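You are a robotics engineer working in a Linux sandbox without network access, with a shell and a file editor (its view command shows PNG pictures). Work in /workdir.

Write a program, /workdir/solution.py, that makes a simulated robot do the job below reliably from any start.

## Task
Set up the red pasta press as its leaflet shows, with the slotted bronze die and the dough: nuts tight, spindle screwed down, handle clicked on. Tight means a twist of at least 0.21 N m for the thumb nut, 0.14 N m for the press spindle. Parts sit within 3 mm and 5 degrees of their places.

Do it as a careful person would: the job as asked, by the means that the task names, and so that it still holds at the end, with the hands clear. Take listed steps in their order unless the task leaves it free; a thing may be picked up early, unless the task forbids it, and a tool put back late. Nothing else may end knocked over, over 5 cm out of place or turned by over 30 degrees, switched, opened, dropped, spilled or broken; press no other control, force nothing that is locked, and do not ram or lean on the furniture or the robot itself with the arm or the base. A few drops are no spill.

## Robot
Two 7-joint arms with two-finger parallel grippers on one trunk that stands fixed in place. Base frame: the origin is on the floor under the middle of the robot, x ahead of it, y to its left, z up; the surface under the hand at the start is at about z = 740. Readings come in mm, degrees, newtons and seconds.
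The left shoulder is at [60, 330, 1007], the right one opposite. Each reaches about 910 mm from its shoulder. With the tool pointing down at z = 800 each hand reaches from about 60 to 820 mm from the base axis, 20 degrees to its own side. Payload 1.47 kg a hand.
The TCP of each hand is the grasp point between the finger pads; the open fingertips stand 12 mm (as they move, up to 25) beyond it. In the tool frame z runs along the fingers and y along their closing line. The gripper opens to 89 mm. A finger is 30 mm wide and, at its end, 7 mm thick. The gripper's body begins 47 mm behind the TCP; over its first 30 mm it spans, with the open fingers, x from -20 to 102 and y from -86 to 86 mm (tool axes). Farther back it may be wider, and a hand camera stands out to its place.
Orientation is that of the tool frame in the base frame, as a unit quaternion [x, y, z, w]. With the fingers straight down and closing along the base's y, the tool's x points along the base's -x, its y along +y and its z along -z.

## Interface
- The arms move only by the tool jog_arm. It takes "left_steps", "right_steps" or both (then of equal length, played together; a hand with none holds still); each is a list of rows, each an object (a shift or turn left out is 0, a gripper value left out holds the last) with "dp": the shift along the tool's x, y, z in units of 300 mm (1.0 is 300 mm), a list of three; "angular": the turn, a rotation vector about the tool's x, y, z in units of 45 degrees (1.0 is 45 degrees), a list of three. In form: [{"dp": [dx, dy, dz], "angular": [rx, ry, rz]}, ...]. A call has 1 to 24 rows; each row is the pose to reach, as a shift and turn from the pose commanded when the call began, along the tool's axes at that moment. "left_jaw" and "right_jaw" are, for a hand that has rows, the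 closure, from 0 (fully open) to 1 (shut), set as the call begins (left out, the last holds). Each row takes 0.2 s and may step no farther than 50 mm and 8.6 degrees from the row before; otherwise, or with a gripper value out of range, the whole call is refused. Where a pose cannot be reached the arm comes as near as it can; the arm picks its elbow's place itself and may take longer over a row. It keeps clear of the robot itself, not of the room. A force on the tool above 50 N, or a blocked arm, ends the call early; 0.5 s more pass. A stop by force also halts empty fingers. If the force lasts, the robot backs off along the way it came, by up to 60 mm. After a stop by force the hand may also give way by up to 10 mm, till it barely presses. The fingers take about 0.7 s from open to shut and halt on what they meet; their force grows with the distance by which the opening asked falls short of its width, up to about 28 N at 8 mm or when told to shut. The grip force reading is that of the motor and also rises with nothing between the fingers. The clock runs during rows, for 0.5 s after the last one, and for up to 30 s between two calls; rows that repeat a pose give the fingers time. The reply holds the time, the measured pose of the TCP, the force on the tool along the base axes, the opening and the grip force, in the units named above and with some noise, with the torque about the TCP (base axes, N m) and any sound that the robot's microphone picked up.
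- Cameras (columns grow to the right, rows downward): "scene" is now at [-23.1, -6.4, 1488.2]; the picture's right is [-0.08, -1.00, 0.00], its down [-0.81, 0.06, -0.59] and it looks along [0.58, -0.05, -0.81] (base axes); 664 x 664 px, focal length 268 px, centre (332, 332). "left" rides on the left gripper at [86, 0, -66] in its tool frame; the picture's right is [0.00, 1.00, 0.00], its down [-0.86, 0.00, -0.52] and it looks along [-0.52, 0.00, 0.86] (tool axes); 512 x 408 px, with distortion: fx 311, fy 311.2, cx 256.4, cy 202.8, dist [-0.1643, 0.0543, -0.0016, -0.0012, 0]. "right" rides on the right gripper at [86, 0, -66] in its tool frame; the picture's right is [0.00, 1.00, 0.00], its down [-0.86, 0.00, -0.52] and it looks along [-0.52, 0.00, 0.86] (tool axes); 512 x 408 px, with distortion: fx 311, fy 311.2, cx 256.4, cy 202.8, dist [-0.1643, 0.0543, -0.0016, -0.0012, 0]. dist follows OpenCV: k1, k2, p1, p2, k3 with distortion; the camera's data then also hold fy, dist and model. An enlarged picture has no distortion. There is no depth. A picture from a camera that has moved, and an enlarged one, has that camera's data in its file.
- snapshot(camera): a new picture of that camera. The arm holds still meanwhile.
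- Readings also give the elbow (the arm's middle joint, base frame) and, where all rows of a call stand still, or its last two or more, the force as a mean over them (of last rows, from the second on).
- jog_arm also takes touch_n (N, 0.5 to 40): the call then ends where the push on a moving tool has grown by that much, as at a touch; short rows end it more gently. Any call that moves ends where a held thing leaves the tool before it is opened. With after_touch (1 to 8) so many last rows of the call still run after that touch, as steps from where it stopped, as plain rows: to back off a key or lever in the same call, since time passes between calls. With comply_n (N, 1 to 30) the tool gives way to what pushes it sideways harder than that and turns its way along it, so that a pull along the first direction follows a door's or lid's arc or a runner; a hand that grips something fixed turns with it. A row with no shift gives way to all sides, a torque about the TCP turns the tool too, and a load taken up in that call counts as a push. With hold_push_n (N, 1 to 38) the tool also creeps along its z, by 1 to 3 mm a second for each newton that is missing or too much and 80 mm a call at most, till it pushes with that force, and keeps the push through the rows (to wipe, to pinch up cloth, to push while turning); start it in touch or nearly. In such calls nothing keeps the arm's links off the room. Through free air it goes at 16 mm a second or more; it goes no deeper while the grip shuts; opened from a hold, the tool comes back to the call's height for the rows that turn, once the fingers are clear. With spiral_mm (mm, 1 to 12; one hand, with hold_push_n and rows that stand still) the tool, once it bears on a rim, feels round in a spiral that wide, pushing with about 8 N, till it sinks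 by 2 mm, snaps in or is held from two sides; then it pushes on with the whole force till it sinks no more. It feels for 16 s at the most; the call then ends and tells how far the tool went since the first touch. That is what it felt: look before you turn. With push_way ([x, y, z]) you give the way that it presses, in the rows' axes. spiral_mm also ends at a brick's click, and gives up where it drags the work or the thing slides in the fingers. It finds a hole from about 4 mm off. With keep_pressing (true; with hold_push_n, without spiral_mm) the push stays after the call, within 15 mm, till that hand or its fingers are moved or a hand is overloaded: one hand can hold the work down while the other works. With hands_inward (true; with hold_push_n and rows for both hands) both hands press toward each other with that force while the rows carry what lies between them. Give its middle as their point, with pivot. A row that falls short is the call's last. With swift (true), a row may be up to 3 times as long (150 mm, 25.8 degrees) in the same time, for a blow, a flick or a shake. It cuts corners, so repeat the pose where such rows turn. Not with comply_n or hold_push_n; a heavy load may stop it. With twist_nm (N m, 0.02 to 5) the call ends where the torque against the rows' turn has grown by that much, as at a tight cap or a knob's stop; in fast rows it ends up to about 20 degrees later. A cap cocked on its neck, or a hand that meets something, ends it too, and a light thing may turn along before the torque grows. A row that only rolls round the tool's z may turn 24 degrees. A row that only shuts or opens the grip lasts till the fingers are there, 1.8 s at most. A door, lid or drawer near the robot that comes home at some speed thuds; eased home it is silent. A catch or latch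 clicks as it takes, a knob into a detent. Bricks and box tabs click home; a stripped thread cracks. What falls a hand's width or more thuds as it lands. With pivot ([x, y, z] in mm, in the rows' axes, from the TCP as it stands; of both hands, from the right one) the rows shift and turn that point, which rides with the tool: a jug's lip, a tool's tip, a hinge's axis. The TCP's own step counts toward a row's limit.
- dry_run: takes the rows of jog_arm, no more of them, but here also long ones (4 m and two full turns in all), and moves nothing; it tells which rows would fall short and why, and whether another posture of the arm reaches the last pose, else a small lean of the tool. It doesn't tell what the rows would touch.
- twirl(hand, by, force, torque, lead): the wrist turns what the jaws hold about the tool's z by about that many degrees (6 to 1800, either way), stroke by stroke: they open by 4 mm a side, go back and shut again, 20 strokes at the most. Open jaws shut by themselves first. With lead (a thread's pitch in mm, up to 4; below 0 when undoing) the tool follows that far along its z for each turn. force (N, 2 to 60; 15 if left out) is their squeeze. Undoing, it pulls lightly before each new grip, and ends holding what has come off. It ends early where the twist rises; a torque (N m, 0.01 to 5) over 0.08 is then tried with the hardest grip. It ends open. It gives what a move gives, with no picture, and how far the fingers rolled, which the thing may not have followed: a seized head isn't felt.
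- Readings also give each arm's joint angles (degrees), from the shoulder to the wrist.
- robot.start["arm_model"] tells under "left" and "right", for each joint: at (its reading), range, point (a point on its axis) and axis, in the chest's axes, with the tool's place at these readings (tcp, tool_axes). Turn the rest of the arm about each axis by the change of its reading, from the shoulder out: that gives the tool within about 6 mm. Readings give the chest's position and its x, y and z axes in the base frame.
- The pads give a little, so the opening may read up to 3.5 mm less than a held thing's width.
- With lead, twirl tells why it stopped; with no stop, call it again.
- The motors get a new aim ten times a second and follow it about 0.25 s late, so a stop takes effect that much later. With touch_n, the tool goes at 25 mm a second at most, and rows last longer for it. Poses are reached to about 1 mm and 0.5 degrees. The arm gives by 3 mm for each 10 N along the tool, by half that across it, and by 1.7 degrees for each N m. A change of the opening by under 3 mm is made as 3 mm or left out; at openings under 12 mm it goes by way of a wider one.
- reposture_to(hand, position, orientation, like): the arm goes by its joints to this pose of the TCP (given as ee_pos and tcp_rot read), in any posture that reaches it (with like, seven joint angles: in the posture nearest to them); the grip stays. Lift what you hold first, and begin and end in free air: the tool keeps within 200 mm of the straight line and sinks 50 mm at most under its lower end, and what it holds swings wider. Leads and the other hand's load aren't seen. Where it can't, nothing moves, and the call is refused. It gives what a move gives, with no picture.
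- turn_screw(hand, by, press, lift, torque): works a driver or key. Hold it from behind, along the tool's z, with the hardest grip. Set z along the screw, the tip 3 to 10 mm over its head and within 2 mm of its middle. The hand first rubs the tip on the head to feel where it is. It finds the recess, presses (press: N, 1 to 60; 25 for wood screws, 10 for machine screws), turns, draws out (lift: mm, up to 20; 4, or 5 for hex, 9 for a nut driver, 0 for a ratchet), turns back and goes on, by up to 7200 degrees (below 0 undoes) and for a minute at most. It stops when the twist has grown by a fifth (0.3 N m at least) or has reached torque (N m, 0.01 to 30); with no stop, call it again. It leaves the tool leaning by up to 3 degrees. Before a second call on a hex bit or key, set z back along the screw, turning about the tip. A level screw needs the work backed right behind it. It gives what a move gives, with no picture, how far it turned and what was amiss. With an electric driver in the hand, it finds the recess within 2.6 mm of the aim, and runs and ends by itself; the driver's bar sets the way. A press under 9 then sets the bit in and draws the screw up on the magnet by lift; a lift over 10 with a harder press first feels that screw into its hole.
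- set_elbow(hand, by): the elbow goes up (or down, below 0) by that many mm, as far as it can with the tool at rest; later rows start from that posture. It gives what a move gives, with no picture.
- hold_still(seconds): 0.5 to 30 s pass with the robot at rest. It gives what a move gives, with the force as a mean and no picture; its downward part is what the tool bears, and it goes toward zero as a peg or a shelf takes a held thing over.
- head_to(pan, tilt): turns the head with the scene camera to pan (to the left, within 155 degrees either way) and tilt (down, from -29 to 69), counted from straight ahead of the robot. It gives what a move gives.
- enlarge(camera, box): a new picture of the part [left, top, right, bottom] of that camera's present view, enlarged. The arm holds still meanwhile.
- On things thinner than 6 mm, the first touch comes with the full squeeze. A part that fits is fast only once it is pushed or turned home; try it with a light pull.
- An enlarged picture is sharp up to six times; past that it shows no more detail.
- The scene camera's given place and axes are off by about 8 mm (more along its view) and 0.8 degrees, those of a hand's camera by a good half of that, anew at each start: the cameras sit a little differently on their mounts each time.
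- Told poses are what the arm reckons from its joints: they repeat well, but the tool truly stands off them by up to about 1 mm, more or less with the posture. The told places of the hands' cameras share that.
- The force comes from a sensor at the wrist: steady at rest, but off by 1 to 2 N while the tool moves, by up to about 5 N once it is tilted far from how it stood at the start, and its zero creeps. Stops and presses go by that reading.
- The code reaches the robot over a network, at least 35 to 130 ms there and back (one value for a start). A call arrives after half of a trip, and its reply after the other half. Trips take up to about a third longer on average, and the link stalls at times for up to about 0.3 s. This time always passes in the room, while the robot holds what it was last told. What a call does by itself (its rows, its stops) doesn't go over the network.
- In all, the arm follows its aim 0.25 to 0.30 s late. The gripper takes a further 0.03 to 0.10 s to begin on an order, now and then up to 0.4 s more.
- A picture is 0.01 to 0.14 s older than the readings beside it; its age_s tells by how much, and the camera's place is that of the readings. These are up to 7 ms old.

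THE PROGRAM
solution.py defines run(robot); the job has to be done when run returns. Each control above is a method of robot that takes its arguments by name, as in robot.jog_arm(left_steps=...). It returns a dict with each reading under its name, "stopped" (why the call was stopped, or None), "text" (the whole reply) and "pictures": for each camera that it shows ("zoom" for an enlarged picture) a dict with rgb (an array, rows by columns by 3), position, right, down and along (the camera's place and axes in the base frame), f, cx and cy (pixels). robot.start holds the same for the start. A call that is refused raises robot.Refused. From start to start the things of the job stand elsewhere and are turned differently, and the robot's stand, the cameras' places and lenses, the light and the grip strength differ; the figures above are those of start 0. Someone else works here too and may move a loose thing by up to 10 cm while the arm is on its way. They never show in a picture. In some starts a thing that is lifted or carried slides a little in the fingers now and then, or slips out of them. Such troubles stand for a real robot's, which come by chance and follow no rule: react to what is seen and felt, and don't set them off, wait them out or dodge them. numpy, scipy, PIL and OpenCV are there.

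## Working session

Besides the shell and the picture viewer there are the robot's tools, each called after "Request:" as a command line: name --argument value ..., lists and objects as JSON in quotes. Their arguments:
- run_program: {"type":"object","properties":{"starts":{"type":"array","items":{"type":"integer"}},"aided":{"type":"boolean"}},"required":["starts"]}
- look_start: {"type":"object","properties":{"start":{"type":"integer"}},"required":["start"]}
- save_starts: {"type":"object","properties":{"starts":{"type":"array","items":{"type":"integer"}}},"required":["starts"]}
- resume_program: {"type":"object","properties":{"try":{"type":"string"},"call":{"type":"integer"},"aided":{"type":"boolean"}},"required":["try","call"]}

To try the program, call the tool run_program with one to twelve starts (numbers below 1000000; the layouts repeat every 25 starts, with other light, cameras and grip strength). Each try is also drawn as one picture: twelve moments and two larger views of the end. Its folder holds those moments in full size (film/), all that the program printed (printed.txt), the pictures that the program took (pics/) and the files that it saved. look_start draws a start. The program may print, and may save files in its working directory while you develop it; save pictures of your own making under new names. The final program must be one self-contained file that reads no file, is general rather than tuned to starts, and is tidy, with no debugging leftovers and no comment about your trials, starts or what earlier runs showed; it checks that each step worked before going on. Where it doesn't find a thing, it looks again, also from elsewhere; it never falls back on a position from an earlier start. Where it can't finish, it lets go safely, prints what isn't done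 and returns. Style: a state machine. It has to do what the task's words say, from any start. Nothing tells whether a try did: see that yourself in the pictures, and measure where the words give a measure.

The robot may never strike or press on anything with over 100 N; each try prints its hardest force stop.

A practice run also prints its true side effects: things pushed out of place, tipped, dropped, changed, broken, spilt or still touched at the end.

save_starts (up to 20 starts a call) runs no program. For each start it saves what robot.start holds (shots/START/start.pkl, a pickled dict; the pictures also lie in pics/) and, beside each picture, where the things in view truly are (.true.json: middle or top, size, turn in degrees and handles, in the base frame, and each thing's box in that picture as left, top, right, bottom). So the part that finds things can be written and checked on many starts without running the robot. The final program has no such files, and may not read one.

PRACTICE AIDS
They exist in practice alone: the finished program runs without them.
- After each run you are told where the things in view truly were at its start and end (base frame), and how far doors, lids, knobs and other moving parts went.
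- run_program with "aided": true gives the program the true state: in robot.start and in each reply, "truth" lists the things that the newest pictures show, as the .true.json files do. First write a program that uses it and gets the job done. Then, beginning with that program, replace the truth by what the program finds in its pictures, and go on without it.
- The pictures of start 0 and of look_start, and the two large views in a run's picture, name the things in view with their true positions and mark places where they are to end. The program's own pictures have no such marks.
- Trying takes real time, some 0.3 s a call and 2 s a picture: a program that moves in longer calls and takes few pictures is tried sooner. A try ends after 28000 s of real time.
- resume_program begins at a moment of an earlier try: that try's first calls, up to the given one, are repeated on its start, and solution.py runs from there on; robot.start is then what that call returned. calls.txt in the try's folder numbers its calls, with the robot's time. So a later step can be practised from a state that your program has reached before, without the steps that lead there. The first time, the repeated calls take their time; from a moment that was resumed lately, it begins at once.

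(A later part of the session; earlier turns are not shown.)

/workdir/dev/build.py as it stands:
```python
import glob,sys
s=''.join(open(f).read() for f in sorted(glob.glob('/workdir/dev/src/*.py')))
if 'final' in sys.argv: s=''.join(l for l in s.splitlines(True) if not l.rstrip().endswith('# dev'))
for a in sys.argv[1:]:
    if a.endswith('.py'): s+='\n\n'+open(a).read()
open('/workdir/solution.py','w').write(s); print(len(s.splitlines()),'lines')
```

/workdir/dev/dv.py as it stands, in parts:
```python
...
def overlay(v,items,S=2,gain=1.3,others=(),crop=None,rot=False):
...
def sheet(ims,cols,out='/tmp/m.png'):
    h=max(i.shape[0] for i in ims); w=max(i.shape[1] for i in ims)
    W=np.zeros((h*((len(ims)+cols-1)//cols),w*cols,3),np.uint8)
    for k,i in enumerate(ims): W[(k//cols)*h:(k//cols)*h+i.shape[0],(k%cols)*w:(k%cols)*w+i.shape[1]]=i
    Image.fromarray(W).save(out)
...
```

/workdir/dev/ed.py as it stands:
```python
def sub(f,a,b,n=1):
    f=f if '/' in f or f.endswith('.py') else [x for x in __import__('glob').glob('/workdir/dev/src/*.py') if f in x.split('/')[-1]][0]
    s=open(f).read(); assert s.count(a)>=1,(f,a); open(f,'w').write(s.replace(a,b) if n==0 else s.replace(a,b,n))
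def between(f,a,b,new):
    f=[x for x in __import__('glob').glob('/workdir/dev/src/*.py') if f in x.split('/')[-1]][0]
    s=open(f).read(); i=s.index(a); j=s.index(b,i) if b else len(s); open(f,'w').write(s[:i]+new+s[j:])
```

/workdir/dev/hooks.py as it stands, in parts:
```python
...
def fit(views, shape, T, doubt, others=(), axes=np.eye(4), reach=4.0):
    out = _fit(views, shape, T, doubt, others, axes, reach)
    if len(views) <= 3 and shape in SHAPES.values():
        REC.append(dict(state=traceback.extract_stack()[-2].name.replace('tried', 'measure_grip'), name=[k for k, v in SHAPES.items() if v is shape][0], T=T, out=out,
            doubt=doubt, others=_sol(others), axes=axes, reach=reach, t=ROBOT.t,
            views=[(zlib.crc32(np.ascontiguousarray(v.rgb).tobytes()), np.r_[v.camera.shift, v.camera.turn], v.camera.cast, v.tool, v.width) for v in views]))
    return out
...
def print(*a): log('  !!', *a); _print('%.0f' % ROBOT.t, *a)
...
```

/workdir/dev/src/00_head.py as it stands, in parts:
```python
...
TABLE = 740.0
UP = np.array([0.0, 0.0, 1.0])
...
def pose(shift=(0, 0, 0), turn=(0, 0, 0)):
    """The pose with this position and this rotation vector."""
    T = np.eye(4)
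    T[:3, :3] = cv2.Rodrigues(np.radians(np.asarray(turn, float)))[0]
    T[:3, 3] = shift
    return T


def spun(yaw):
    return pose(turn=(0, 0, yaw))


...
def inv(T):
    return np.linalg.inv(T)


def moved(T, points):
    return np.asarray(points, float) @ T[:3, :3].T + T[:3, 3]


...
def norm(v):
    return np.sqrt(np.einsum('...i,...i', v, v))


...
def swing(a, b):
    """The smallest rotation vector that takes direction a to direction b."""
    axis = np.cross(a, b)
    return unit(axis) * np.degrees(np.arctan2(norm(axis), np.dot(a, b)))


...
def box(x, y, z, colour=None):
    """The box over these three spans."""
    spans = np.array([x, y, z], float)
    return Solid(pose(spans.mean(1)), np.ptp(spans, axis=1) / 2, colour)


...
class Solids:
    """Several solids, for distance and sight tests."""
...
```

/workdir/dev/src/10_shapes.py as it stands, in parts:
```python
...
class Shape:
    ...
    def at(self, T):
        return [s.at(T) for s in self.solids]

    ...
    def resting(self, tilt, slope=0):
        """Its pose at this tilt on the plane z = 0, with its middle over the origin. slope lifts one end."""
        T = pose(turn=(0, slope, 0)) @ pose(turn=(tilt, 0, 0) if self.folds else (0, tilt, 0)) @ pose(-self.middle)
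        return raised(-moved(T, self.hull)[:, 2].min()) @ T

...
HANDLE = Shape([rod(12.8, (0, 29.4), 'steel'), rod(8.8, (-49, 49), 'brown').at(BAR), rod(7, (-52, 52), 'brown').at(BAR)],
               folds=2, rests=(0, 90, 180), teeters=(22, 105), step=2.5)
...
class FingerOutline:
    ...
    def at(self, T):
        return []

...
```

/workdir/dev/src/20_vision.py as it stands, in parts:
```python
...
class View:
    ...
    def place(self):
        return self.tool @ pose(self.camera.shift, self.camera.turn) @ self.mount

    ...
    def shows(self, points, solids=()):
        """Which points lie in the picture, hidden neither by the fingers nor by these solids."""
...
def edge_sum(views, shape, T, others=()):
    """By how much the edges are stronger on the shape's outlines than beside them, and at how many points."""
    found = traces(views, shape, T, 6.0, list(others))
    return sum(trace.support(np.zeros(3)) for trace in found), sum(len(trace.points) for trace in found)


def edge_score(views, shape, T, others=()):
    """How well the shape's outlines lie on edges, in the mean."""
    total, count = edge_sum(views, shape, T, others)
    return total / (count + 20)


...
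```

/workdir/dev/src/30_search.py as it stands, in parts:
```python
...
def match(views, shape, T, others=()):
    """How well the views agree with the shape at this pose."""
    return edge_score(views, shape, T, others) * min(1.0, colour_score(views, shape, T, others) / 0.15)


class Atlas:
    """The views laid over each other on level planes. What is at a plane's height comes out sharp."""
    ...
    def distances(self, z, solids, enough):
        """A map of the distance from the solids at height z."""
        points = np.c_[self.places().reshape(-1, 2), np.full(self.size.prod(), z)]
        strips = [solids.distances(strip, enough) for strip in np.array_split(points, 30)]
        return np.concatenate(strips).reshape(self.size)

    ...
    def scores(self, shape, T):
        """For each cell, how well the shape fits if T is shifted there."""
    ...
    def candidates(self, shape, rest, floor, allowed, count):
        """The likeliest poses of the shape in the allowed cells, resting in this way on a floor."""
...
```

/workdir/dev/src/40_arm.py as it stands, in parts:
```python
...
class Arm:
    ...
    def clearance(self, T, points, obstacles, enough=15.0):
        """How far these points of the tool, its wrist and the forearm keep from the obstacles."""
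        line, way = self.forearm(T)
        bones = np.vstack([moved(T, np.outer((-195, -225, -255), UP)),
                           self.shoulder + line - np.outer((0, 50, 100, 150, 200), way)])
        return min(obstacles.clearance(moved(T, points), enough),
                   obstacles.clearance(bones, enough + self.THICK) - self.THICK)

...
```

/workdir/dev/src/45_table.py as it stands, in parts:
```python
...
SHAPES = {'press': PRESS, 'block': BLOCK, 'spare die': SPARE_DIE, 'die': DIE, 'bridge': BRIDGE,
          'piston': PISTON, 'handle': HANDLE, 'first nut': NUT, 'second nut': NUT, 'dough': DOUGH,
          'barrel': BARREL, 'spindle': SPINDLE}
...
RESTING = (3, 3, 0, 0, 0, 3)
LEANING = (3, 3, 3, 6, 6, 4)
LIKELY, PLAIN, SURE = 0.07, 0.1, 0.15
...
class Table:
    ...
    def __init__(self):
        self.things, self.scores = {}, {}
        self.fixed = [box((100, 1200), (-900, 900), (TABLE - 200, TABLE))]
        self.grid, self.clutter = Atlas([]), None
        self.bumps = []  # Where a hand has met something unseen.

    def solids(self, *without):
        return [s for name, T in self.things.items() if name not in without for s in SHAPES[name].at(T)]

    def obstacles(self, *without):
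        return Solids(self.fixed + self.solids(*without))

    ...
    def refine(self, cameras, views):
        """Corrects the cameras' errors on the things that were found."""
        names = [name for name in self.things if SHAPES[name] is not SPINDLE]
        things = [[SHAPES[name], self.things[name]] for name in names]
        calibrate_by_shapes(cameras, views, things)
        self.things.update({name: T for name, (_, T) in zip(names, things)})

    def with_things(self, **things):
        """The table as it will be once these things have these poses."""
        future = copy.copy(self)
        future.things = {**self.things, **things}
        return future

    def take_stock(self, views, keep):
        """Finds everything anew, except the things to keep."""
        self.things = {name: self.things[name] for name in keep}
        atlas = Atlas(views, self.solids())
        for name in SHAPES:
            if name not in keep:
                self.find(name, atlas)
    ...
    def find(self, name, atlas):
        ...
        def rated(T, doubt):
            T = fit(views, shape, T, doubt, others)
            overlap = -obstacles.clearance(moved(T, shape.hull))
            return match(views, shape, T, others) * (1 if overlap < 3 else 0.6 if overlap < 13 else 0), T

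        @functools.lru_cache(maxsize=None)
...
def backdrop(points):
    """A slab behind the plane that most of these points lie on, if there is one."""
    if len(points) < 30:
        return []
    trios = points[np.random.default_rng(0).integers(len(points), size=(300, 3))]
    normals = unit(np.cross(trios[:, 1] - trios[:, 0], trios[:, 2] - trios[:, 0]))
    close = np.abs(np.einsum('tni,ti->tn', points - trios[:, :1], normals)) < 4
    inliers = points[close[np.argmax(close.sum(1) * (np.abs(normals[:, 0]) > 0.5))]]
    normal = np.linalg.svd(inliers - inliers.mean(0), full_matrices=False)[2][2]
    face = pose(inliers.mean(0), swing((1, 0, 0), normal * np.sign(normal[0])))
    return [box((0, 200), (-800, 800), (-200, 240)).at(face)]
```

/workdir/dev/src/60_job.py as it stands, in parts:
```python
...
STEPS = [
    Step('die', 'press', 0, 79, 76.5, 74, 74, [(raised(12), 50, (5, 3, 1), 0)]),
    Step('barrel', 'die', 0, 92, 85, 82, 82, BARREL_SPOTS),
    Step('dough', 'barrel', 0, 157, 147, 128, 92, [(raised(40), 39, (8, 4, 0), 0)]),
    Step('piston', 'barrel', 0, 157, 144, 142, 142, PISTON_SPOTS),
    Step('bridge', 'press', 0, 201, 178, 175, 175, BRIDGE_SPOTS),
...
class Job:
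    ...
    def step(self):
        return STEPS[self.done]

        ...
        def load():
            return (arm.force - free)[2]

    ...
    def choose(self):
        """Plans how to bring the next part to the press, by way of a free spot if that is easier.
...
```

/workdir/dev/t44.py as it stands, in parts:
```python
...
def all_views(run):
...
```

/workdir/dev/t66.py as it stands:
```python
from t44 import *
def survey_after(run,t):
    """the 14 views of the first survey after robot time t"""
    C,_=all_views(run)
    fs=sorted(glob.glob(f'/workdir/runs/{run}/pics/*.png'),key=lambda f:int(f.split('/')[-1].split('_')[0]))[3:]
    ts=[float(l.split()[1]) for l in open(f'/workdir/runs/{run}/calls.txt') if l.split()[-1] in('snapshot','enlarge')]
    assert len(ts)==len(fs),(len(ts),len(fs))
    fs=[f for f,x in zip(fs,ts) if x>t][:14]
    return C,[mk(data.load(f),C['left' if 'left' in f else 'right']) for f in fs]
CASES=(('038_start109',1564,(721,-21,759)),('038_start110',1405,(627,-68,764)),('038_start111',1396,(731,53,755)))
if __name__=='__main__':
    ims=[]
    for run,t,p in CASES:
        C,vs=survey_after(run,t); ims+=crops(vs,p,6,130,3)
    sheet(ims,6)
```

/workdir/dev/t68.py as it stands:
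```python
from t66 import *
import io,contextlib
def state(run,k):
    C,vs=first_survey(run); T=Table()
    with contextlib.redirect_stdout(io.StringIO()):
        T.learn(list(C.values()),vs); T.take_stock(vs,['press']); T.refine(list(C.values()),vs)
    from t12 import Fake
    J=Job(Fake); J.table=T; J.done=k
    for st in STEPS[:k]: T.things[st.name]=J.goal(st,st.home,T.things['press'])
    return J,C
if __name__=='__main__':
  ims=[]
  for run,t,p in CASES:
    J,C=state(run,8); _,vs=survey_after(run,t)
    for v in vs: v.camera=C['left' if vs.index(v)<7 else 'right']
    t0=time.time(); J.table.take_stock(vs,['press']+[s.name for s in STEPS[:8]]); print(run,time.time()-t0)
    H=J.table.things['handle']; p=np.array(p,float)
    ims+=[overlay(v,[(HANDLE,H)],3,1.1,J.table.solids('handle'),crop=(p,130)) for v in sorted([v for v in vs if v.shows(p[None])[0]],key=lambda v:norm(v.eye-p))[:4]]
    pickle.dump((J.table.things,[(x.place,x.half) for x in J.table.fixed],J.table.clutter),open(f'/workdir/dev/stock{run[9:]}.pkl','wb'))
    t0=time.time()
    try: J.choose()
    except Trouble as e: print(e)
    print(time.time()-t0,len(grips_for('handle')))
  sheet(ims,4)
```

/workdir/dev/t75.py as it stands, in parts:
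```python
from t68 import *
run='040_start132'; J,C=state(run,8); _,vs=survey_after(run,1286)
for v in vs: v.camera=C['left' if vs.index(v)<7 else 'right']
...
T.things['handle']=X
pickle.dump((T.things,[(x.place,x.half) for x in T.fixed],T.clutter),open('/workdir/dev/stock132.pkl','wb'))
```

View /tmp/m.png

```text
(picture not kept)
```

```bash
cd /workdir/dev; cat src/20_vision.py
```

```text
# ---------------------------------------------------------------- pictures

def sample(image, uv):
    """The image's values at these pixels."""
    flat = uv.reshape(len(uv), -1, 2).astype(np.float32)
    values = cv2.remap(image, flat, None, cv2.INTER_LINEAR, borderMode=cv2.BORDER_REPLICATE)
    return values.reshape(*uv.shape[:-1], -1)


class Camera:
    """What is learned about a hand camera: its colour cast, and the errors of its mount in the tool frame."""

    def __init__(self):
        self.shift, self.turn = np.zeros(3), np.zeros(3)
        self.cast = np.zeros(3, np.float32)


class View:
    """A picture of a hand camera, with the tool's pose and the fingers that stand in front of it."""

    def __init__(self, picture, camera, tool, width):
        self.rgb, self.camera, self.tool = picture['rgb'], camera, tool
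        self.fingers = [s.at(tool) for s in finger_solids(width)]
        self.width = width  # dev
        axes = np.array([picture['right'], picture['down'], picture['along']]).T
        self.mount = pose(CAMERA, Rotation.from_matrix(tool[:3, :3].T @ axes).as_rotvec(degrees=True))
        self.focal = np.array([picture['f'], picture.get('fy', picture['f'])])
        self.centre = np.array([picture['cx'], picture['cy']]) - 0.5
        self.lens = np.array(picture.get('dist', np.zeros(5)), float)
        self.size = np.array(self.rgb.shape[1::-1])
        self.blurred = {}

    @property
    def place(self):
        return self.tool @ pose(self.camera.shift, self.camera.turn) @ self.mount

    @property
    def eye(self):
        return self.place[:3, 3]

    def tones(self, blur=0.7):
        """The logarithm of the colours, so that steps don't depend on the light."""
        blur = round(blur * 2 + 0.01) / 2
        if blur not in self.blurred:
            self.blurred[blur] = np.log(cv2.GaussianBlur(self.rgb.astype(np.float32), (0, 0), blur) + 10)
        return self.blurred[blur]

    def project(self, points):
        local = moved(inv(self.place), points)
        x, y = np.moveaxis(np.clip(local[..., :2] / np.maximum(local[..., 2:], 1), -3, 3), -1, 0)
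        k1, k2, p1, p2, k3 = self.lens
        r = x * x + y * y
        gain = 1 + r * (k1 + r * (k2 + r * k3))
        bent = np.stack([x * gain + 2 * p1 * x * y + p2 * (r + 2 * x * x),
                         y * gain + 2 * p2 * x * y + p1 * (r + 2 * y * y)], -1)
        return bent * self.focal + self.centre

    def rays(self, uv):
        """The directions of these pixels in the camera's frame."""
        matrix = np.vstack([np.c_[np.diag(self.focal), self.centre], UP])
        flat = cv2.undistortPointsIter(np.reshape(uv, (-1, 1, 2)), matrix, self.lens, None, None, (3, 20, 1e-8))
        return np.c_[flat[:, 0], np.ones(len(flat))]

    def shows(self, points, solids=()):
        """Which points lie in the picture, hidden neither by the fingers nor by these solids."""
        uv = self.project(points)
        seen = np.all((uv > 3) & (uv < self.size - 4), axis=1)
        if seen.any() and self.fingers:
            seen[seen] = ~Solids(self.fingers + list(solids)).hide(points[seen], self.eye)
        return seen


class Trace:
    """The edges of a shape that one view shows, and the steps of colour across each of them."""

    def __init__(self, view, shape, T, reach, others):
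        eye = view.eye
        points, tangents = shape.lines(T, eye)
        seen = view.shows(points, shape.at(T) + others)
        seen &= norm(np.cross(tangents, unit(points - eye))) > 0.25
        self.view, self.points = view, points[seen]
        if len(self.points) < 5:
            self.points = self.points[:0]
            return
        self.uv = view.project(self.points)
        motion = np.stack([view.project(self.points + axis * 0.1) - self.uv for axis in np.eye(3)], -1) * 10
        along = unit(np.einsum('nij,nj->ni', motion, tangents[seen]))
        across = along[:, ::-1] * (-1, 1)
        self.scale = view.focal[0] / norm(self.points.mean(0) - eye)
        self.slope = np.einsum('ni,nij->nj', across, motion)
        blur = np.clip(reach * self.scale / 10, 0.7, 2.5)
        self.pitch = blur * 0.7
        half = int(max(reach * self.scale, 2.0) / self.pitch) + 2
        self.offsets = np.arange(-half, half + 1) * self.pitch
        line = self.uv[:, None] + self.offsets[:, None] * across[:, None]
        side = along[:, None] * max(1.0, 0.4 * shape.step * self.scale)
        tones = sum(sample(view.tones(blur), line + k * side) for k in (-1, 0, 1)) / 3
        step = norm(np.gradient(tones, axis=1)) / 0.7
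        self.steps = step / (step + 0.08)

    def nearest_edges(self):
        """For each point, the offset in pixels of the likeliest edge and a weight for it."""
        s = self.steps
        peaks = (s[:, 1:-1] >= s[:, :-2]) & (s[:, 1:-1] > s[:, 2:])
        merit = peaks * s[:, 1:-1] * np.exp(-(self.offsets[1:-1] / self.offsets[-1]) ** 2)
        rows, k = np.arange(len(s)), merit.argmax(1) + 1
        before, peak, after = s[rows, k - 1], s[rows, k], s[rows, k + 1]
        fraction = 0.5 * (before - after) / np.minimum(before - 2 * peak + after, -1e-6)
        found = peaks[rows, k - 1]
        return found * (self.offsets[k] + fraction * self.pitch), found * peak ** 2

    def support(self, shifts):
        """The summed edge strength, above the usual, that each shift of the shape would meet."""
        k = np.rint(shifts @ self.slope.T / self.pitch).astype(int) + len(self.offsets) // 2
        contrast = self.steps - self.steps.mean(1, keepdims=True)
        return contrast[np.arange(len(contrast)), np.clip(k, 0, len(self.offsets) - 1)].sum(-1)


def traces(views, shape, T, reach, others):
    every = (Trace(view, shape, T, reach, others) for view in views)
    return [trace for trace in every if len(trace.points)]


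def levers(trace, frame):
    """How the trace's edges move for a shift and a turn along the axes of frame."""
    axes, arms = frame[:3, :3], trace.points - frame[:3, 3]
    return np.c_[trace.slope @ axes, np.cross(arms, trace.slope) @ axes * np.pi / 180]


def robust_step(slopes, offsets, weights, widths, doubt, so_far):
    """The change of the unknowns that best explains the offsets, within their doubt."""
    doubt = np.maximum(doubt, 1e-4)
    step = np.zeros(len(doubt))
    for _ in range(4):
        w = weights / (1 + ((offsets - slopes @ step) / widths) ** 2) / widths ** 2 * 0.3
        step = np.linalg.solve(slopes.T @ (slopes * w[:, None]) + np.diag(doubt ** -2.0),
                               slopes.T @ (w * offsets) - so_far / doubt ** 2)
    return step


def fit(views, shape, T, doubt, others=(), axes=np.eye(4), reach=4.0):
    """Moves a shape onto its edges in the views. doubt: three shifts and three turns, along axes."""
    others, doubt = list(others), np.array(doubt, float)
    frame = axes.copy()
    found = traces(views, shape, T, reach, others)
    grid = [np.linspace(-reach, reach, 21) if d >= 1.5 else [0.0] for d in doubt[:3]]
    shifts = np.array(list(itertools.product(*grid))) @ frame[:3, :3].T
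    if found:
        T = pose(shifts[np.argmax(sum(trace.support(shifts) for trace in found))]) @ T
    total = np.zeros(6)
    for reach in (min(reach, 3.0), 2.0, 1.2, 1.0):
        found = traces(views, shape, T, reach, others)
        if not found:
            break
        frame[:3, 3] = moved(T, shape.middle)
        offsets, weights = np.hstack([trace.nearest_edges() for trace in found])
        widths = np.concatenate([np.full(len(t.points), t.offsets[-1] / 4) for t in found])
        step = robust_step(np.vstack([levers(t, frame) for t in found]), offsets, weights, widths, doubt, total)
        total += step
        T = frame @ pose(step[:3], step[3:]) @ inv(frame) @ T
    return T


def edge_sum(views, shape, T, others=()):
    """By how much the edges are stronger on the shape's outlines than beside them, and at how many points."""
    found = traces(views, shape, T, 6.0, list(others))
    return sum(trace.support(np.zeros(3)) for trace in found), sum(len(trace.points) for trace in found)


def edge_score(views, shape, T, others=()):
    """How well the shape's outlines lie on edges, in the mean."""
    total, count = edge_sum(views, shape, T, others)
    return total / (count + 20)


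def matched_rays(views):
    """For pairs of views, the rays to the features that both show."""
    sift = cv2.SIFT_create(contrastThreshold=0.015, enable_precise_upscale=True)
    features = []
    for view in views:
        keys, marks = sift.detectAndCompute(cv2.cvtColor(view.rgb, cv2.COLOR_RGB2GRAY), None)
        rays = view.rays(np.array([key.pt for key in keys]))
        free = view.shows(moved(view.place, 300 * rays))
        features.append((view, rays[free], marks[free]))
    pairs = []
    for (one, rays_a, marks_a), (two, rays_b, marks_b) in itertools.combinations(features, 2):
        hits = [(best.queryIdx, best.trainIdx) for best, second in cv2.BFMatcher().knnMatch(marks_a, marks_b, k=2)
                if best.distance < 0.75 * second.distance]
        if len(hits) >= 5:
            a, b = np.transpose(hits)
            pairs.append((one, two, rays_a[a], rays_b[b]))
    return pairs


def crossings(pairs):
    """By how many pixels the matched rays miss each other, and where they come nearest."""
    misses, points = [], []
    for one, two, a, b in pairs:
        a, b, base = a @ one.place[:3, :3].T, b @ two.place[:3, :3].T, two.eye - one.eye
        normal = np.cross(a, b)
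        misses.append(one.focal[0] * (normal @ base) / np.hypot(norm(np.cross(base, a)), norm(np.cross(base, b))))
        depth = np.sum(np.cross(base, b) * normal, 1) / (norm(normal) ** 2 + 1e-9)
        points.append(one.eye + a * depth[:, None])
    return np.concatenate(misses), np.vstack(points)


MOUNT_DOUBT = 0.5


def calibrate_by_fingers(camera, views):
    """Finds the shift of a camera's mount. In the mean of its views only its own fingers stay sharp."""
    view = copy.copy(views[0])
    view.rgb, view.fingers, view.blurred = np.mean([v.rgb for v in views], axis=0), [], {}
    outline, doubt = FingerOutline(), (9, 9, 9, 0.5, 0.5, 0.5)
    starts = itertools.product((-9, 0, 9), (-9, 0, 9), range(-24, 25, 8))
    fits = [fit([view], outline, view.tool @ pose(view.mount[:3, :3] @ start), doubt, axes=view.tool, reach=6.0)
            for start in starts]
    best = max(fits, key=lambda T: edge_score([view], outline, T))
    log('  fingers', edge_score([view], outline, best))  # dev
    if edge_score([view], outline, best) < 0.26:
        raise Trouble('a camera does not make out its own fingers')
    camera.shift = camera.shift + (inv(best) @ view.tool)[:3, 3]


def calibrate_by_features(cameras, views):
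    """Finds the turns of the cameras' mounts from the features in the views, and gives their places."""
    pairs = matched_rays(views)

    def misses(turns):
        for camera, turn in zip(cameras, turns.reshape(-1, 3)):
            camera.turn = turn
        return np.r_[crossings(pairs)[0], 0.3 * turns / MOUNT_DOUBT]

    turns = np.zeros(3 * len(cameras))
    for width in (4.0, 1.0, 0.5):
        turns = least_squares(misses, turns, loss='cauchy', f_scale=width).x
    misses(turns)
    gaps, points = crossings(pairs)
    return points[np.abs(gaps) < 0.5]


def calibrate_by_shapes(cameras, views, things):
    """Refines the turns of the mounts together with the poses of things, a list of [shape, pose]."""
    first = 3 * len(cameras)
    doubt = np.r_[np.full(first, MOUNT_DOUBT), np.tile((5, 5, 0, 0, 0, 3), len(things))]
    for reach in (3.0, 2.0, 2.0):
        rows, edges = [], []
        for k, (shape, T) in enumerate(things):
            others = [s for j, (other, place) in enumerate(things) if j != k for s in other.at(place)]
            for trace in traces(views, shape, T, reach, others):
                row = np.zeros((len(trace.points), len(doubt)))
                row[:, 3 * cameras.index(trace.view.camera):][:, :3] = -levers(trace, trace.view.tool)[:, 3:]
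                row[:, first + 6 * k:][:, :6] = levers(trace, pose(T[:3, 3]))
                rows.append(row)
                edges.append((*trace.nearest_edges(), np.full(len(row), trace.offsets[-1] / 4)))
        so_far = np.r_[np.concatenate([camera.turn for camera in cameras]), np.zeros(6 * len(things))]
        step = robust_step(np.vstack(rows), *np.hstack(edges), doubt, so_far)
        for camera, change in zip(cameras, step[:first].reshape(-1, 3)):
            camera.turn = camera.turn + change
        for thing, change in zip(things, step[first:].reshape(-1, 6)):
            thing[1] = pose(change[:3]) @ about(thing[1][:3, 3], change[3:]) @ thing[1]
```

```bash
cd /workdir/dev; export OMP_NUM_THREADS=1; cat > t76.py <<'E'
from t68 import *
run='040_start132'; J=load(132); C,_=all_views(run); _,vs=survey_after(run,1286)
J,C=state(run,8)
for v in vs: v.camera=C['left' if vs.index(v)<7 else 'right']
T=J.table; T.things.pop('handle'); others=T.solids(); res=[]
for tilt in range(30,150,15):
  for dx,dy,dz in itertools.product((-4,0,4),(-5,0,5),(-3,3)):
    X=pose((767+dx,-246+dy,756+dz))@spun(93)@pose(turn=(tilt,0,0))@pose(-HANDLE.middle)
    X=fit(vs,HANDLE,X,LEANING,others,reach=3)
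    res.append((match(vs,HANDLE,X,others),X))
res.sort(key=lambda r:-r[0])
for s,X in res[:8]: print(round(s,3),moved(X,HANDLE.middle).round(),X[:3,2].round(2),X[:3,0].round(2),round(Solids([T.fixed[1]]).clearance(moved(X,HANDLE.hull))))
X=res[0][1]; p=moved(X,HANDLE.middle)
near=sorted([v for v in vs if v.shows(p[None])[0]],key=lambda v:norm(v.eye-p))
print([(round(float(edge_score([v],HANDLE,X,others)),2),int(edge_sum([v],HANDLE,X,others)[1])) for v in near])
sheet([overlay(v,[(HANDLE,X)],4,1.3,others,crop=(p,130)) for v in near[:9]],3)
T.things['handle']=X
pickle.dump((T.things,[(x.place,x.half) for x in T.fixed],T.clutter),open('/workdir/dev/stock132.pkl','wb'))
E
python3 t76.py
```

```text
Traceback (most recent call last):
  File "/workdir/dev/t76.py", line 2, in <module>
    run='040_start132'; J=load(132); C,_=all_views(run); _,vs=survey_after(run,1286)
                          ^^^^
NameError: name 'load' is not defined. Did you mean: 'float'?
```

View /tmp/m.png

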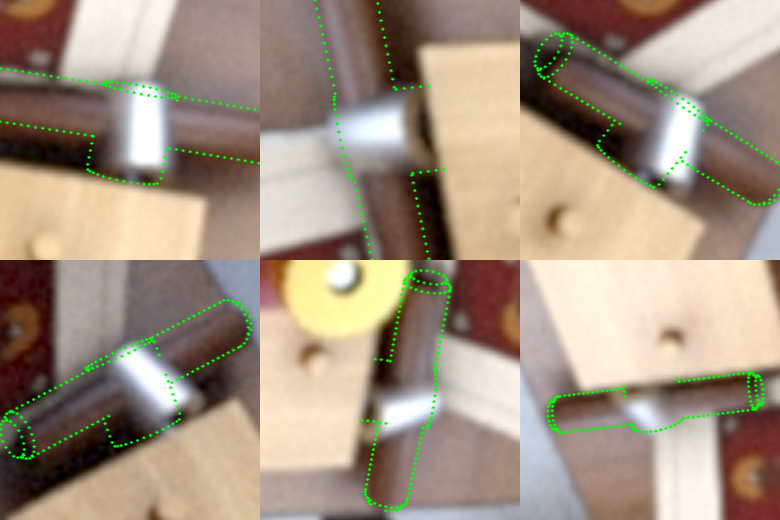

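```bash
cd /workdir/dev; export OMP_NUM_THREADS=1; sed -i 's/J=load(132); C,_=all_views(run); //' t76.py; python3 t76.py
```

```text
  fingers 0.45
  fingers 0.47
0.08 [ 770. -246.  754.] [0.99 0.05 0.14] [-0.06  1.    0.04] -12
0.078 [ 772. -247.  751.] [1.   0.03 0.09] [-0.03  1.   -0.02] -15
0.078 [ 770. -246.  755.] [0.98 0.06 0.17] [-0.07  0.99  0.07] -11
0.078 [ 770. -246.  756.] [0.98 0.06 0.17] [-0.07  0.99  0.07] -11
0.077 [ 770. -245.  754.] [0.99 0.04 0.15] [-0.04  1.    0.02] -12
0.075 [ 771. -245.  754.] [0.99 0.03 0.15] [-0.04  1.    0.02] -13
0.075 [ 772. -246.  752.] [0.99 0.03 0.14] [-0.03  1.    0.01] -14
0.074 [ 770. -245.  754.] [0.99 0.03 0.15] [-0.04  1.    0.02] -12
[(0.11, 169), (0.07, 134), (0.13, 174), (0.05, 174), (0.06, 146), (0.08, 147), (0.05, 80), (-0.0, 149)]
```

View /tmp/m.png

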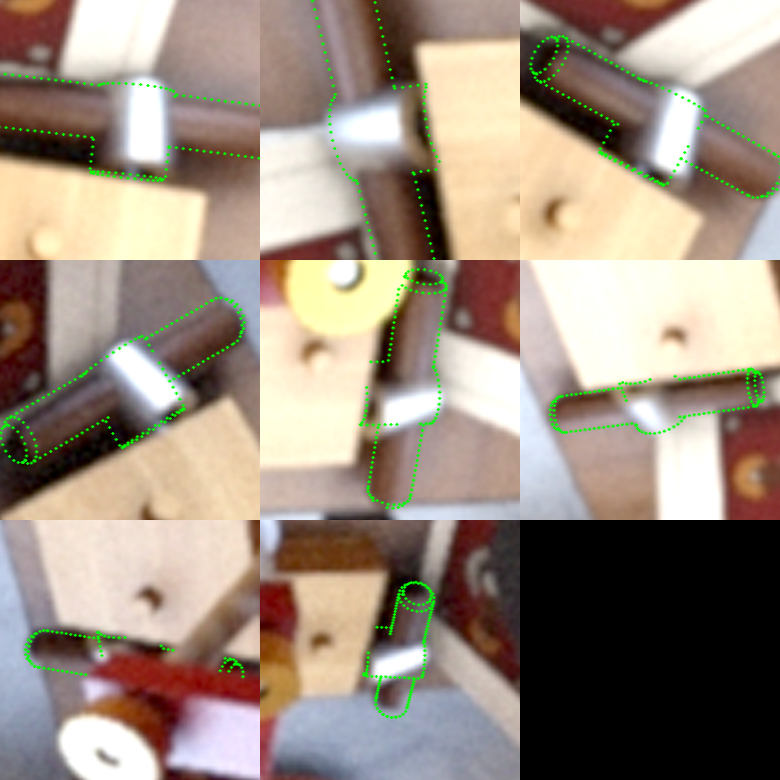

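```bash
cd /workdir/runs; for d in 03[4-9]* 040*; do awk -v d=$d '/  found /{n=$2; if($2=="first"||$2=="second"){n=$2" "$3; s=$4; p=$5 $6 $7}else{s=$3; p=$4 $5 $6}; S[n]=s; P[n]=p} / fetch /{n=$3; if($3=="first"||$3=="second")n=$3" "$4; cur=n} /^   look/{if(S[cur]<0.135||$2<0.15){getline nx; while(nx~/rival/)getline nx; print d,cur,"survey",S[cur],P[cur],"look",$2,substr(nx,1,50)}}' $d/log.txt; done | cut -c1-170; grep -h -A1 'fetch handle' 03[5-9]*/log.txt 040*/log.txt | grep look | awk '{printf $2" "}'
```

```text
034_start75 second nut survey 0.11 [682.29,-142.86,773.5] look 0.23    grasp 0.24 w 28.0 27.8 [0.6, 0.4, -0.2]
034_start75 second nut survey 0.11 [682.29,-142.86,773.5] look 0.25    grasp 0.59 w 27.2 28.4 [0.8, 0.1, 0.3]
034_start79 barrel survey 0.16 [752.79,182.37,777.5] look 0.02   !! barrel: it is not where it was
034_start80 die survey 0.22 [451.1,-85.54,749.0] look 0.02   !! die: it is not where it was
034_start82 die survey 0.25 [576.85,154.87,749.0] look 0.01   !! die: it is not where it was
034_start85 second nut survey 0.13 [621.6,-58.33,747.5] look 0.19 962.4 make_room second nut  [call 431]
034_start85 second nut survey 0.13 [621.6,-58.33,747.5] look 0.3    grasp 0.27 w 27.6 27.4 [-1.6, -0.4, -0.4]
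035_start77 second nut survey 0.08 [402.0,-78.57,747.5] look 0.11    grasp 0.59 w 15.2 27.8 [0.3, 1.0, 1.2]
035_start83 second nut survey 0.07 [621.76,-280.59,747.5] look 0.1    grasp 0.27 w 0.0 23.1 [0.0, -0.1, -0.4]
035_start86 piston survey 0.24 [377.78,-113.02,754.0] look 0.0   !! piston: it is not where it was
036_start76 spindle survey 0.08 [564.51,-225.25,755.39] look 0.09 1018.3 make_room spindle  [call 461]
036_start76 spindle survey 0.08 [564.51,-225.25,755.39] look 0.11    grasp 0.67 w 0.0 22.6 [-0.3, 0.2, 0.5]
036_start76 spindle survey 0.08 [324.42,-225.41,755.39] look 0.05 1238.2 make_room spindle  [call 548]
036_start76 spindle survey 0.08 [324.42,-225.41,755.39] look 0.09    grasp 0.41 w 0.0 22.5 [-0.3, 0.6, 0.6]
037_start104 second nut survey 0.26 [591.07,-198.3,773.5] look 0.04   !! second nut: it is not where it was
037_start105 spindle survey 0.19 [735.14,-15.89,751.7] look 0.04   !! spindle: it is not where it was
038_start105 spindle survey 0.13 [358.78,96.77,751.7] look 0.2    grasp 0.55 w 27.5 28.0 [-0.4, -0.4, 0.7]
038_start105 spindle survey 0.13 [358.78,96.77,751.7] look 0.37    grasp 0.87 w 27.5 27.6 [0.0, 0.4, 0.3]
038_start105 handle survey 0.1 [709.85,-162.19,752.71] look 0.12    grasp 0.27 w 17.7 28.0 [0.1, 0.8, 0.3]
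038_start109 die survey 0.26 [691.34,151.35,749.0] look 0.02   !! die: it is not where it was
038_start109 handle survey 0.1 [523.05,706.58,754.7] look 0.07   !! handle: it is not where it was
038_start109 handle survey 0.09 [571.2,711.08,752.71] look 0.07   !! handle: it is not where it was
038_start109 handle survey 0.08 [523.11,706.13,754.7] look 0.06   !! handle: it is not where it was
038_start109 handle survey 0.08 [572.7,711.25,752.71] look 0.1    bump 533.41 676.57 762.52 18.75 [0.1, -0.2, 0.2
038_start109 handle survey 0.1 [522.98,706.37,754.7] look 0.09    bump 541.27 649.73 881.9 8.78 [-0.2, 0.7, 0.4] 
038_start110 handle survey 0.08 [572.3,710.05,752.71] look 0.09    bump 520.07 676.78 760.77 19.31 [0.2, -0.1, 0.5
038_start110 handle survey 0.09 [521.0,705.01,754.7] look 0.07   !! handle: it is not where it was
038_start110 handle survey 0.09 [569.03,710.0,752.71] look 0.11    bump 612.18 667.67 780.8 39.92 [1.0, 2.6, -3.7]
038_start112 first nut survey 0.25 [564.58,-161.73,773.5] look 0.04   !! first nut: it is not where it was
038_start112 spindle survey 0.14 [747.3,9.01,755.39] look 0.11 1751.6 make_room spindle  [call 705]
039_start109 barrel survey 0.19 [524.61,141.19,777.5] look 0.02   !! barrel: it is not where it was
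039_start109 second nut survey 0.13 [567.15,-94.33,773.5] look 0.23 842.8 make_room second nut  [call 386]
039_start109 second nut survey 0.13 [567.15,-94.33,773.5] look 0.27    grasp 0.35 w 27.6 27.8 [0.0, -0.8, -0.3]
039_start111 dough survey 0.28 [552.34,-188.32,758.91] look 0.12    grasp 0.7 w 36.0 5.2 [0.0, -0.3, -0.2]
039_start125 dough survey 0.22 [364.18,120.46,765.0] look 0.02   !! dough: it is not where it was
040_start131 dough survey 0.28 [362.35,113.02,765.0] look 0.0   !! dough: it is not where it was
040_start132 barrel survey 0.13 [625.78,53.33,777.5] look 0.04   !! barrel: it is not where it was
040_start132 barrel survey 0.13 [610.0,115.5,777.5] look 0.3    grasp 0.65 w 48.5 27.8 [0.1, 0.5, 0.3]
040_start132 spindle survey 0.12 [428.78,-231.52,751.7] look 0.34    grasp 0.46 w 28.0 27.2 [0.0, -0.6, -0.2]
0.28 0.29 0.3 0.27 0.27 0.32 0.32 0.29 0.27 0.32 0.31 0.28 0.27 0.27 0.12 0.29 0.27 0.06 0.1 0.09 0.3 0.28 0.3 0.27 0.18 0.22 0.17 0.29 0.27 0.32 0.25 0.33 0.26 
```

```bash
cd /workdir/dev; export OMP_NUM_THREADS=1; cp -r src /tmp/src_040; PYTHONPATH=. python3 - <<'E'
from ed import *
sub('table',"""        self.bumps = []  # Where a hand has met something unseen.
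""","""        self.bumps = []  # Where a hand has met something unseen.
        self.first_views, self.first_things = [], {}
""")
sub('table',"""        self.things.update({name: T for name, (_, T) in zip(names, things)})
""","""        self.things.update({name: T for name, (_, T) in zip(names, things)})
        self.first_views = views
        self.first_things = {name: T for name, T in self.things.items() if self.scores[name] > PLAIN}

    def credit(self, name, T, score):
        \"\"\"What is left of a score if the first survey showed the same there, or far from the part's first place.\"\"\"
        shape = SHAPES[name]
        places = [moved(first, shape.middle) for other, first in self.first_things.items() if SHAPES[other] is shape]
        distance = min((norm(place - moved(T, shape.middle)) for place in places), default=0.0)
        if name not in self.first_things or distance < shape.radius:
            return score
        others = [s for other, first in self.first_things.items() for s in SHAPES[other].at(first)]
        return (score - max(0.0, match(self.first_views, shape, T, others))) * min(1.0, 400 / distance)
""")
sub('table',"""            return match(views, shape, T, others) * (1 if overlap < 3 else 0.6 if overlap < 13 else 0), T
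""","""            return self.credit(name, T, match(views, shape, T, others)) * np.interp(overlap, (3, 16), (1, 0)), T
""")
sub('table',"""    return [box((0, 200), (-800, 800), (-200, 240)).at(face)]""","""    along = moved(inv(face), inliers)[:, 1]
    return [box((0, 200), (along.min() - 15, along.max() + 15), (-200, 240)).at(face)]""")
E
python3 build.py hooks.py
cat > t77.py <<'E'
from t68 import *
for run,t,k in [eval(a) for a in sys.argv[1:]]:
    J,C=state(run,k); _,vs=survey_after(run,t); J.name=J.step.name; b=J.table.fixed[1]
    print(run,'backdrop y',moved(b.place,[(-100,-b.half[1],0),(-100,b.half[1],0)]).round().tolist())
    for v in vs: v.camera=C['left' if vs.index(v)<7 else 'right']
    t0=time.time(); J.table.take_stock(vs,['press']+[s.name for s in STEPS[:k]]); print(time.time()-t0)
    pickle.dump((J.table.things,[(x.place,x.half) for x in J.table.fixed],J.table.clutter),open(f'/workdir/dev/stock{run[9:]}.pkl','wb'))
    try: print(J.choose().__name__)
    except Trouble as e: print(e)
    sys.stdout.flush()
E
(python3 t77.py "('039_start110',430,5)" "('038_start109',1564,8)" > /tmp/a.txt 2>&1 &); timeout 560 python3 t77.py "('040_start132',1286,8)" "('038_start110',1405,8)"; sleep 20; cat /tmp/a.txt
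```

```text
1940 lines
  fingers 0.45
  fingers 0.47
040_start132 backdrop y [[834.0, -249.0, 849.0], [831.0, 179.0, 850.0]]
  found block 0.24 [655.8, -219.99, 753.0] [-0.0, 0.0, 1.0] 0.24 [0.23]
  found spare die 0.28 [495.86, 128.8, 749.0] [0.0, -0.0, 1.0] 0.28 [0.28]
  found handle 0.07 [760.49, -184.31, 770.6] [-0.03, -0.32, 0.95] 0.04 [-0.01, 0.07]
63.10143709182739
   plan handle right put_down cost 4.0 1.02 0.58 w 18 34 34 [757.0, -160.0, 808.0, 10.0, -2.0, 94.0] [420.0, -18.0, 782.0, 4.0, -7.0, 210.0]
fetch
  fingers 0.43
  fingers 0.36
038_start110 backdrop y [[809.0, -227.0, 861.0], [816.0, 284.0, 859.0]]
  found block 0.29 [605.57, -139.54, 753.0] [-0.0, 0.0, 1.0] 0.29 [0.28]
  found spare die 0.28 [489.15, 234.91, 749.0] [0.0, -0.0, 1.0] 0.28 [0.28]
  found handle 0.2 [626.49, -66.44, 765.48] [-0.38, 0.45, 0.81] 0.05 [0.04, 0.2]
59.456984519958496
   plan handle left seat cost 0.75 4.44 1.37 w 26 33 42 [617.0, -63.0, 780.0, -14.0, -32.0, 61.0] [639.0, 46.0, 1008.0, -15.0, -0.0, 270.0]
fetch
  fingers 0.43
  fingers 0.36
039_start110 backdrop y [[808.0, -247.0, 860.0], [814.0, 220.0, 858.0]]
  found block 0.26 [605.32, -139.3, 753.0] [-0.0, 0.0, 1.0] 0.26 [0.26]
  found spare die 0.31 [494.13, 231.1, 749.0] [0.0, -0.0, 1.0] 0.31 [0.31]
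  found handle 0.18 [676.0, -136.33, 780.7] [-0.0, -0.0, 1.0] 0.18 [0.11, 0.18]
  found first nut 0.25 [536.63, -172.67, 773.5] [0.0, -0.0, 1.0] 0.25 [0.05, 0.24]
  found second nut 0.02 [655.65, -96.7, 773.5] [-0.0, 0.0, 1.0] 0.02 [0.0, 0.01]
  found spindle 0.23 [545.26, 27.3, 751.7] [0.62, 0.77, 0.16] 0.23 [0.06, 0.15, 0.09, 0.23]
40.21004509925842
   plan first nut left seat cost 0.0 0.01 0.0 w 28 44 44 [537.0, -173.0, 793.0, 0.0, 0.0, 130.0] [639.0, 96.0, 964.0, 0.0, 0.0, 90.0]
fetch
  fingers 0.43
  fingers 0.46
038_start109 backdrop y [[836.0, -147.0, 855.0], [837.0, 272.0, 855.0]]
  found block 0.32 [649.29, -114.51, 753.0] [-0.0, 0.0, 1.0] 0.32 [0.31]
  found spare die 0.34 [495.91, 230.57, 749.0] [0.0, -0.0, 1.0] 0.34 [0.33]
  found handle 0.18 [721.6, -20.37, 758.53] [0.8, -0.41, 0.45] 0.07 [0.06, 0.18]
65.746750831604
   plan handle right put_down cost 6.5 2.01 6.33 w 18 25 25 [704.0, -64.0, 798.0, 15.0, 5.0, 230.0] [411.0, 43.0, 776.0, -53.0, -2.0, 161.0]
fetch
```

```bash
cd /workdir/dev; export OMP_NUM_THREADS=1; cat > t78.py <<'E'
from t68 import *
run='040_start132'; J,C=state(run,8); _,vs=survey_after(run,1286)
for v in vs: v.camera=C['left' if vs.index(v)<7 else 'right']
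T=J.table; T.things.pop('handle'); others=T.solids()
print(T.first_things['handle'][:3,3], T.things['block'][:3,3])
for X in (pose((770,-246,754))@spun(93)@pose(turn=(82,0,0))@pose(-HANDLE.middle), pose((767,-246,756))@spun(93)@pose(turn=(70,0,0))@pose(-HANDLE.middle), pose((760.5,-184.3,770.6),swing(UP,np.array([-.03,-.32,.95])))@spun(90)@pose(-HANDLE.middle)):
    for k in range(2):
        m=match(vs,HANDLE,X,others); print(moved(X,HANDLE.middle).round(),m,T.credit('handle',X,m),T.obstacles().clearance(moved(X,HANDLE.hull)),Solids([T.fixed[1]]).clearance(moved(X,HANDLE.hull)))
        if k==0:
            T.things['handle']=X
            try: J.choose()
            except Trouble as e: print(e)
            T.things.pop('handle')
        X=fit(vs,HANDLE,X,LEANING,others)
E
python3 t78.py
```

```text
  fingers 0.45
  fingers 0.47
[ 727.34 -220.88  766.  ] [ 656.55 -219.59  740.  ]
[ 770. -246.  754.] 0.0796398 0.04936359 -8.966314610048641 -8.966314610048641
   plan handle right put_down cost 5.5 2.34 0.41 w 18 25 34 [777.0, -290.0, 777.0, 0.0, -2.0, 273.0] [416.0, -29.0, 775.0, 5.0, 3.0, 210.0]
[ 771. -246.  754.] 0.080290295 0.050395213 -9.497019656206874 -9.497019656206874
[ 767. -246.  756.] 0.02202619 0.02202619 -7.347062384883031 -7.347062384883031
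   plan handle right put_down cost 5.5 2.22 3.54 w 18 34 34 [774.0, -290.0, 780.0, 0.0, -2.0, 273.0] [406.0, 15.0, 778.0, -50.0, 0.0, 180.0]
[ 771. -246.  752.] 0.063360184 0.047257572 -8.878004628458157 -8.878004628458157
[ 760. -184.  771.] 0.0351588 0.0351588 -3.4241266274379853 5.035665429918595
   plan handle right put_down cost 4.0 1.05 0.58 w 18 34 34 [760.0, -160.0, 808.0, 11.0, -2.0, 90.0] [420.0, -18.0, 782.0, 4.0, -7.0, 210.0]
[ 758. -184.  768.] 0.06057286 0.06057286 -7.255742469659509 6.454711871058564
```

```bash
cd /workdir/dev; export OMP_NUM_THREADS=1; cat > t79.py <<'E'
from t68 import *
for run,t,k,name in [eval(a) for a in sys.argv[1:]]:
    J,C=state(run,k); _,vs=survey_after(run,t)
    for v in vs: v.camera=C['left' if vs.index(v)<7 else 'right']
    T=J.table; T.things.pop(name); others=T.solids(); sh=SHAPES[name]
    A=Atlas(vs,others); B=Atlas(T.first_views,others); ob=T.obstacles(); al=(A.distances(TABLE-3,ob,1)<0)&(A.distances(TABLE+8,ob,6)>=6)
    print(run)
    for tilt in sh.rests:
        rest=sh.resting(tilt); out=[]
        for Y in A.candidates(sh,rest,TABLE,al,5):
            c=tuple(np.rint((moved(Y,sh.middle)[:2]-A.low)/2).astype(int)); Z=pose((*-moved(Y,sh.middle)[:2],0))@Y
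            out.append('%s %.2f/%.2f m%.2f'%(moved(Y,sh.middle)[:2].round().astype(int).tolist(),A.scores(sh,Z)[c],B.scores(sh,Z)[c],match(vs,sh,fit(vs,sh,Y,RESTING,others),others)))
        print(tilt,' | '.join(out),flush=True)
E
(python3 t79.py "('039_start110',430,5,'first nut')" "('038_start109',1564,8,'handle')" > /tmp/a.txt 2>&1 &); timeout 560 python3 t79.py "('040_start132',1286,8,'handle')" "('038_start110',1405,8,'handle')"; sleep 15; cat /tmp/a.txt
```

```text
  fingers 0.45
  fingers 0.47
040_start132
0 [762, -244] 0.54/0.30 m0.04 | [762, -190] 0.50/0.39 m0.04 | [628, -156] 0.44/0.41 m0.04 | [642, -152] 0.44/0.39 m0.01 | [662, -152] 0.42/0.40 m-0.01
90 [764, -246] 0.56/0.04 m0.05 | [754, 32] 0.54/0.39 m0.04 | [646, -146] 0.51/0.50 m0.04 | [752, 70] 0.51/0.38 m0.04 | [760, -190] 0.50/0.37 m0.06
180 [768, -248] 0.54/0.20 m0.02 | [766, -192] 0.42/0.33 m0.06 | [760, 30] 0.41/0.31 m0.05 | [640, -152] 0.40/0.43 m0.03 | [576, 338] 0.40/0.39 m0.02
  fingers 0.43
  fingers 0.36
038_start110
0 [622, -60] 0.54/0.05 m0.08 | [712, -140] 0.44/0.37 m0.05 | [638, 292] 0.42/0.41 m0.01 | [678, 290] 0.42/0.41 m0.02 | [620, 288] 0.41/0.39 m0.01
90 [570, 302] 0.58/0.54 m0.02 | [568, 284] 0.54/0.53 m0.02 | [648, 310] 0.53/0.54 m0.04 | [648, 284] 0.53/0.51 m0.03 | [692, 304] 0.53/0.48 m0.04
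180 [626, -64] 0.47/0.11 m0.06 | [732, -24] 0.45/0.43 m0.08 | [730, -150] 0.43/0.42 m0.04 | [694, 298] 0.43/0.44 m0.06 | [640, 308] 0.42/0.42 m0.04
  fingers 0.43
  fingers 0.36
039_start110
0 [720, 332] 0.35/0.33 m0.00 | [684, 388] 0.34/0.32 m0.00 | [646, 332] 0.34/0.34 m0.00 | [498, 316] 0.22/0.22 m0.00 | [534, 366] 0.21/0.22 m0.00
90 [502, 314] 0.45/0.44 m0.00 | [570, 310] 0.45/0.45 m0.00 | [680, 358] 0.44/0.43 m0.00 | [532, 364] 0.43/0.37 m0.00 | [592, -412] 0.43/0.48 m0.00
180 [682, 386] 0.31/0.31 m0.00 | [646, 334] 0.30/0.31 m0.00 | [720, 332] 0.27/0.27 m0.00 | [502, 316] 0.22/0.20 m0.00 | [572, 312] 0.21/0.24 m0.00
  fingers 0.43
  fingers 0.46
038_start109
0 [724, -24] 0.45/0.04 m0.04 | [756, -70] 0.44/0.36 m0.04 | [644, -50] 0.43/0.40 m0.05 | [576, 298] 0.41/0.38 m0.06 | [758, 124] 0.41/0.36 m0.03
90 [768, 94] 0.53/0.51 m0.08 | [650, 310] 0.52/0.52 m0.05 | [538, 308] 0.51/0.51 m0.04 | [754, 144] 0.50/0.46 m0.06 | [756, 90] 0.50/0.45 m0.06
180 [644, 306] 0.46/0.46 m0.05 | [572, 306] 0.42/0.39 m0.05 | [730, -24] 0.42/0.03 m0.06 | [650, -50] 0.42/0.41 m0.05 | [762, -104] 0.41/0.36 m0.05
```

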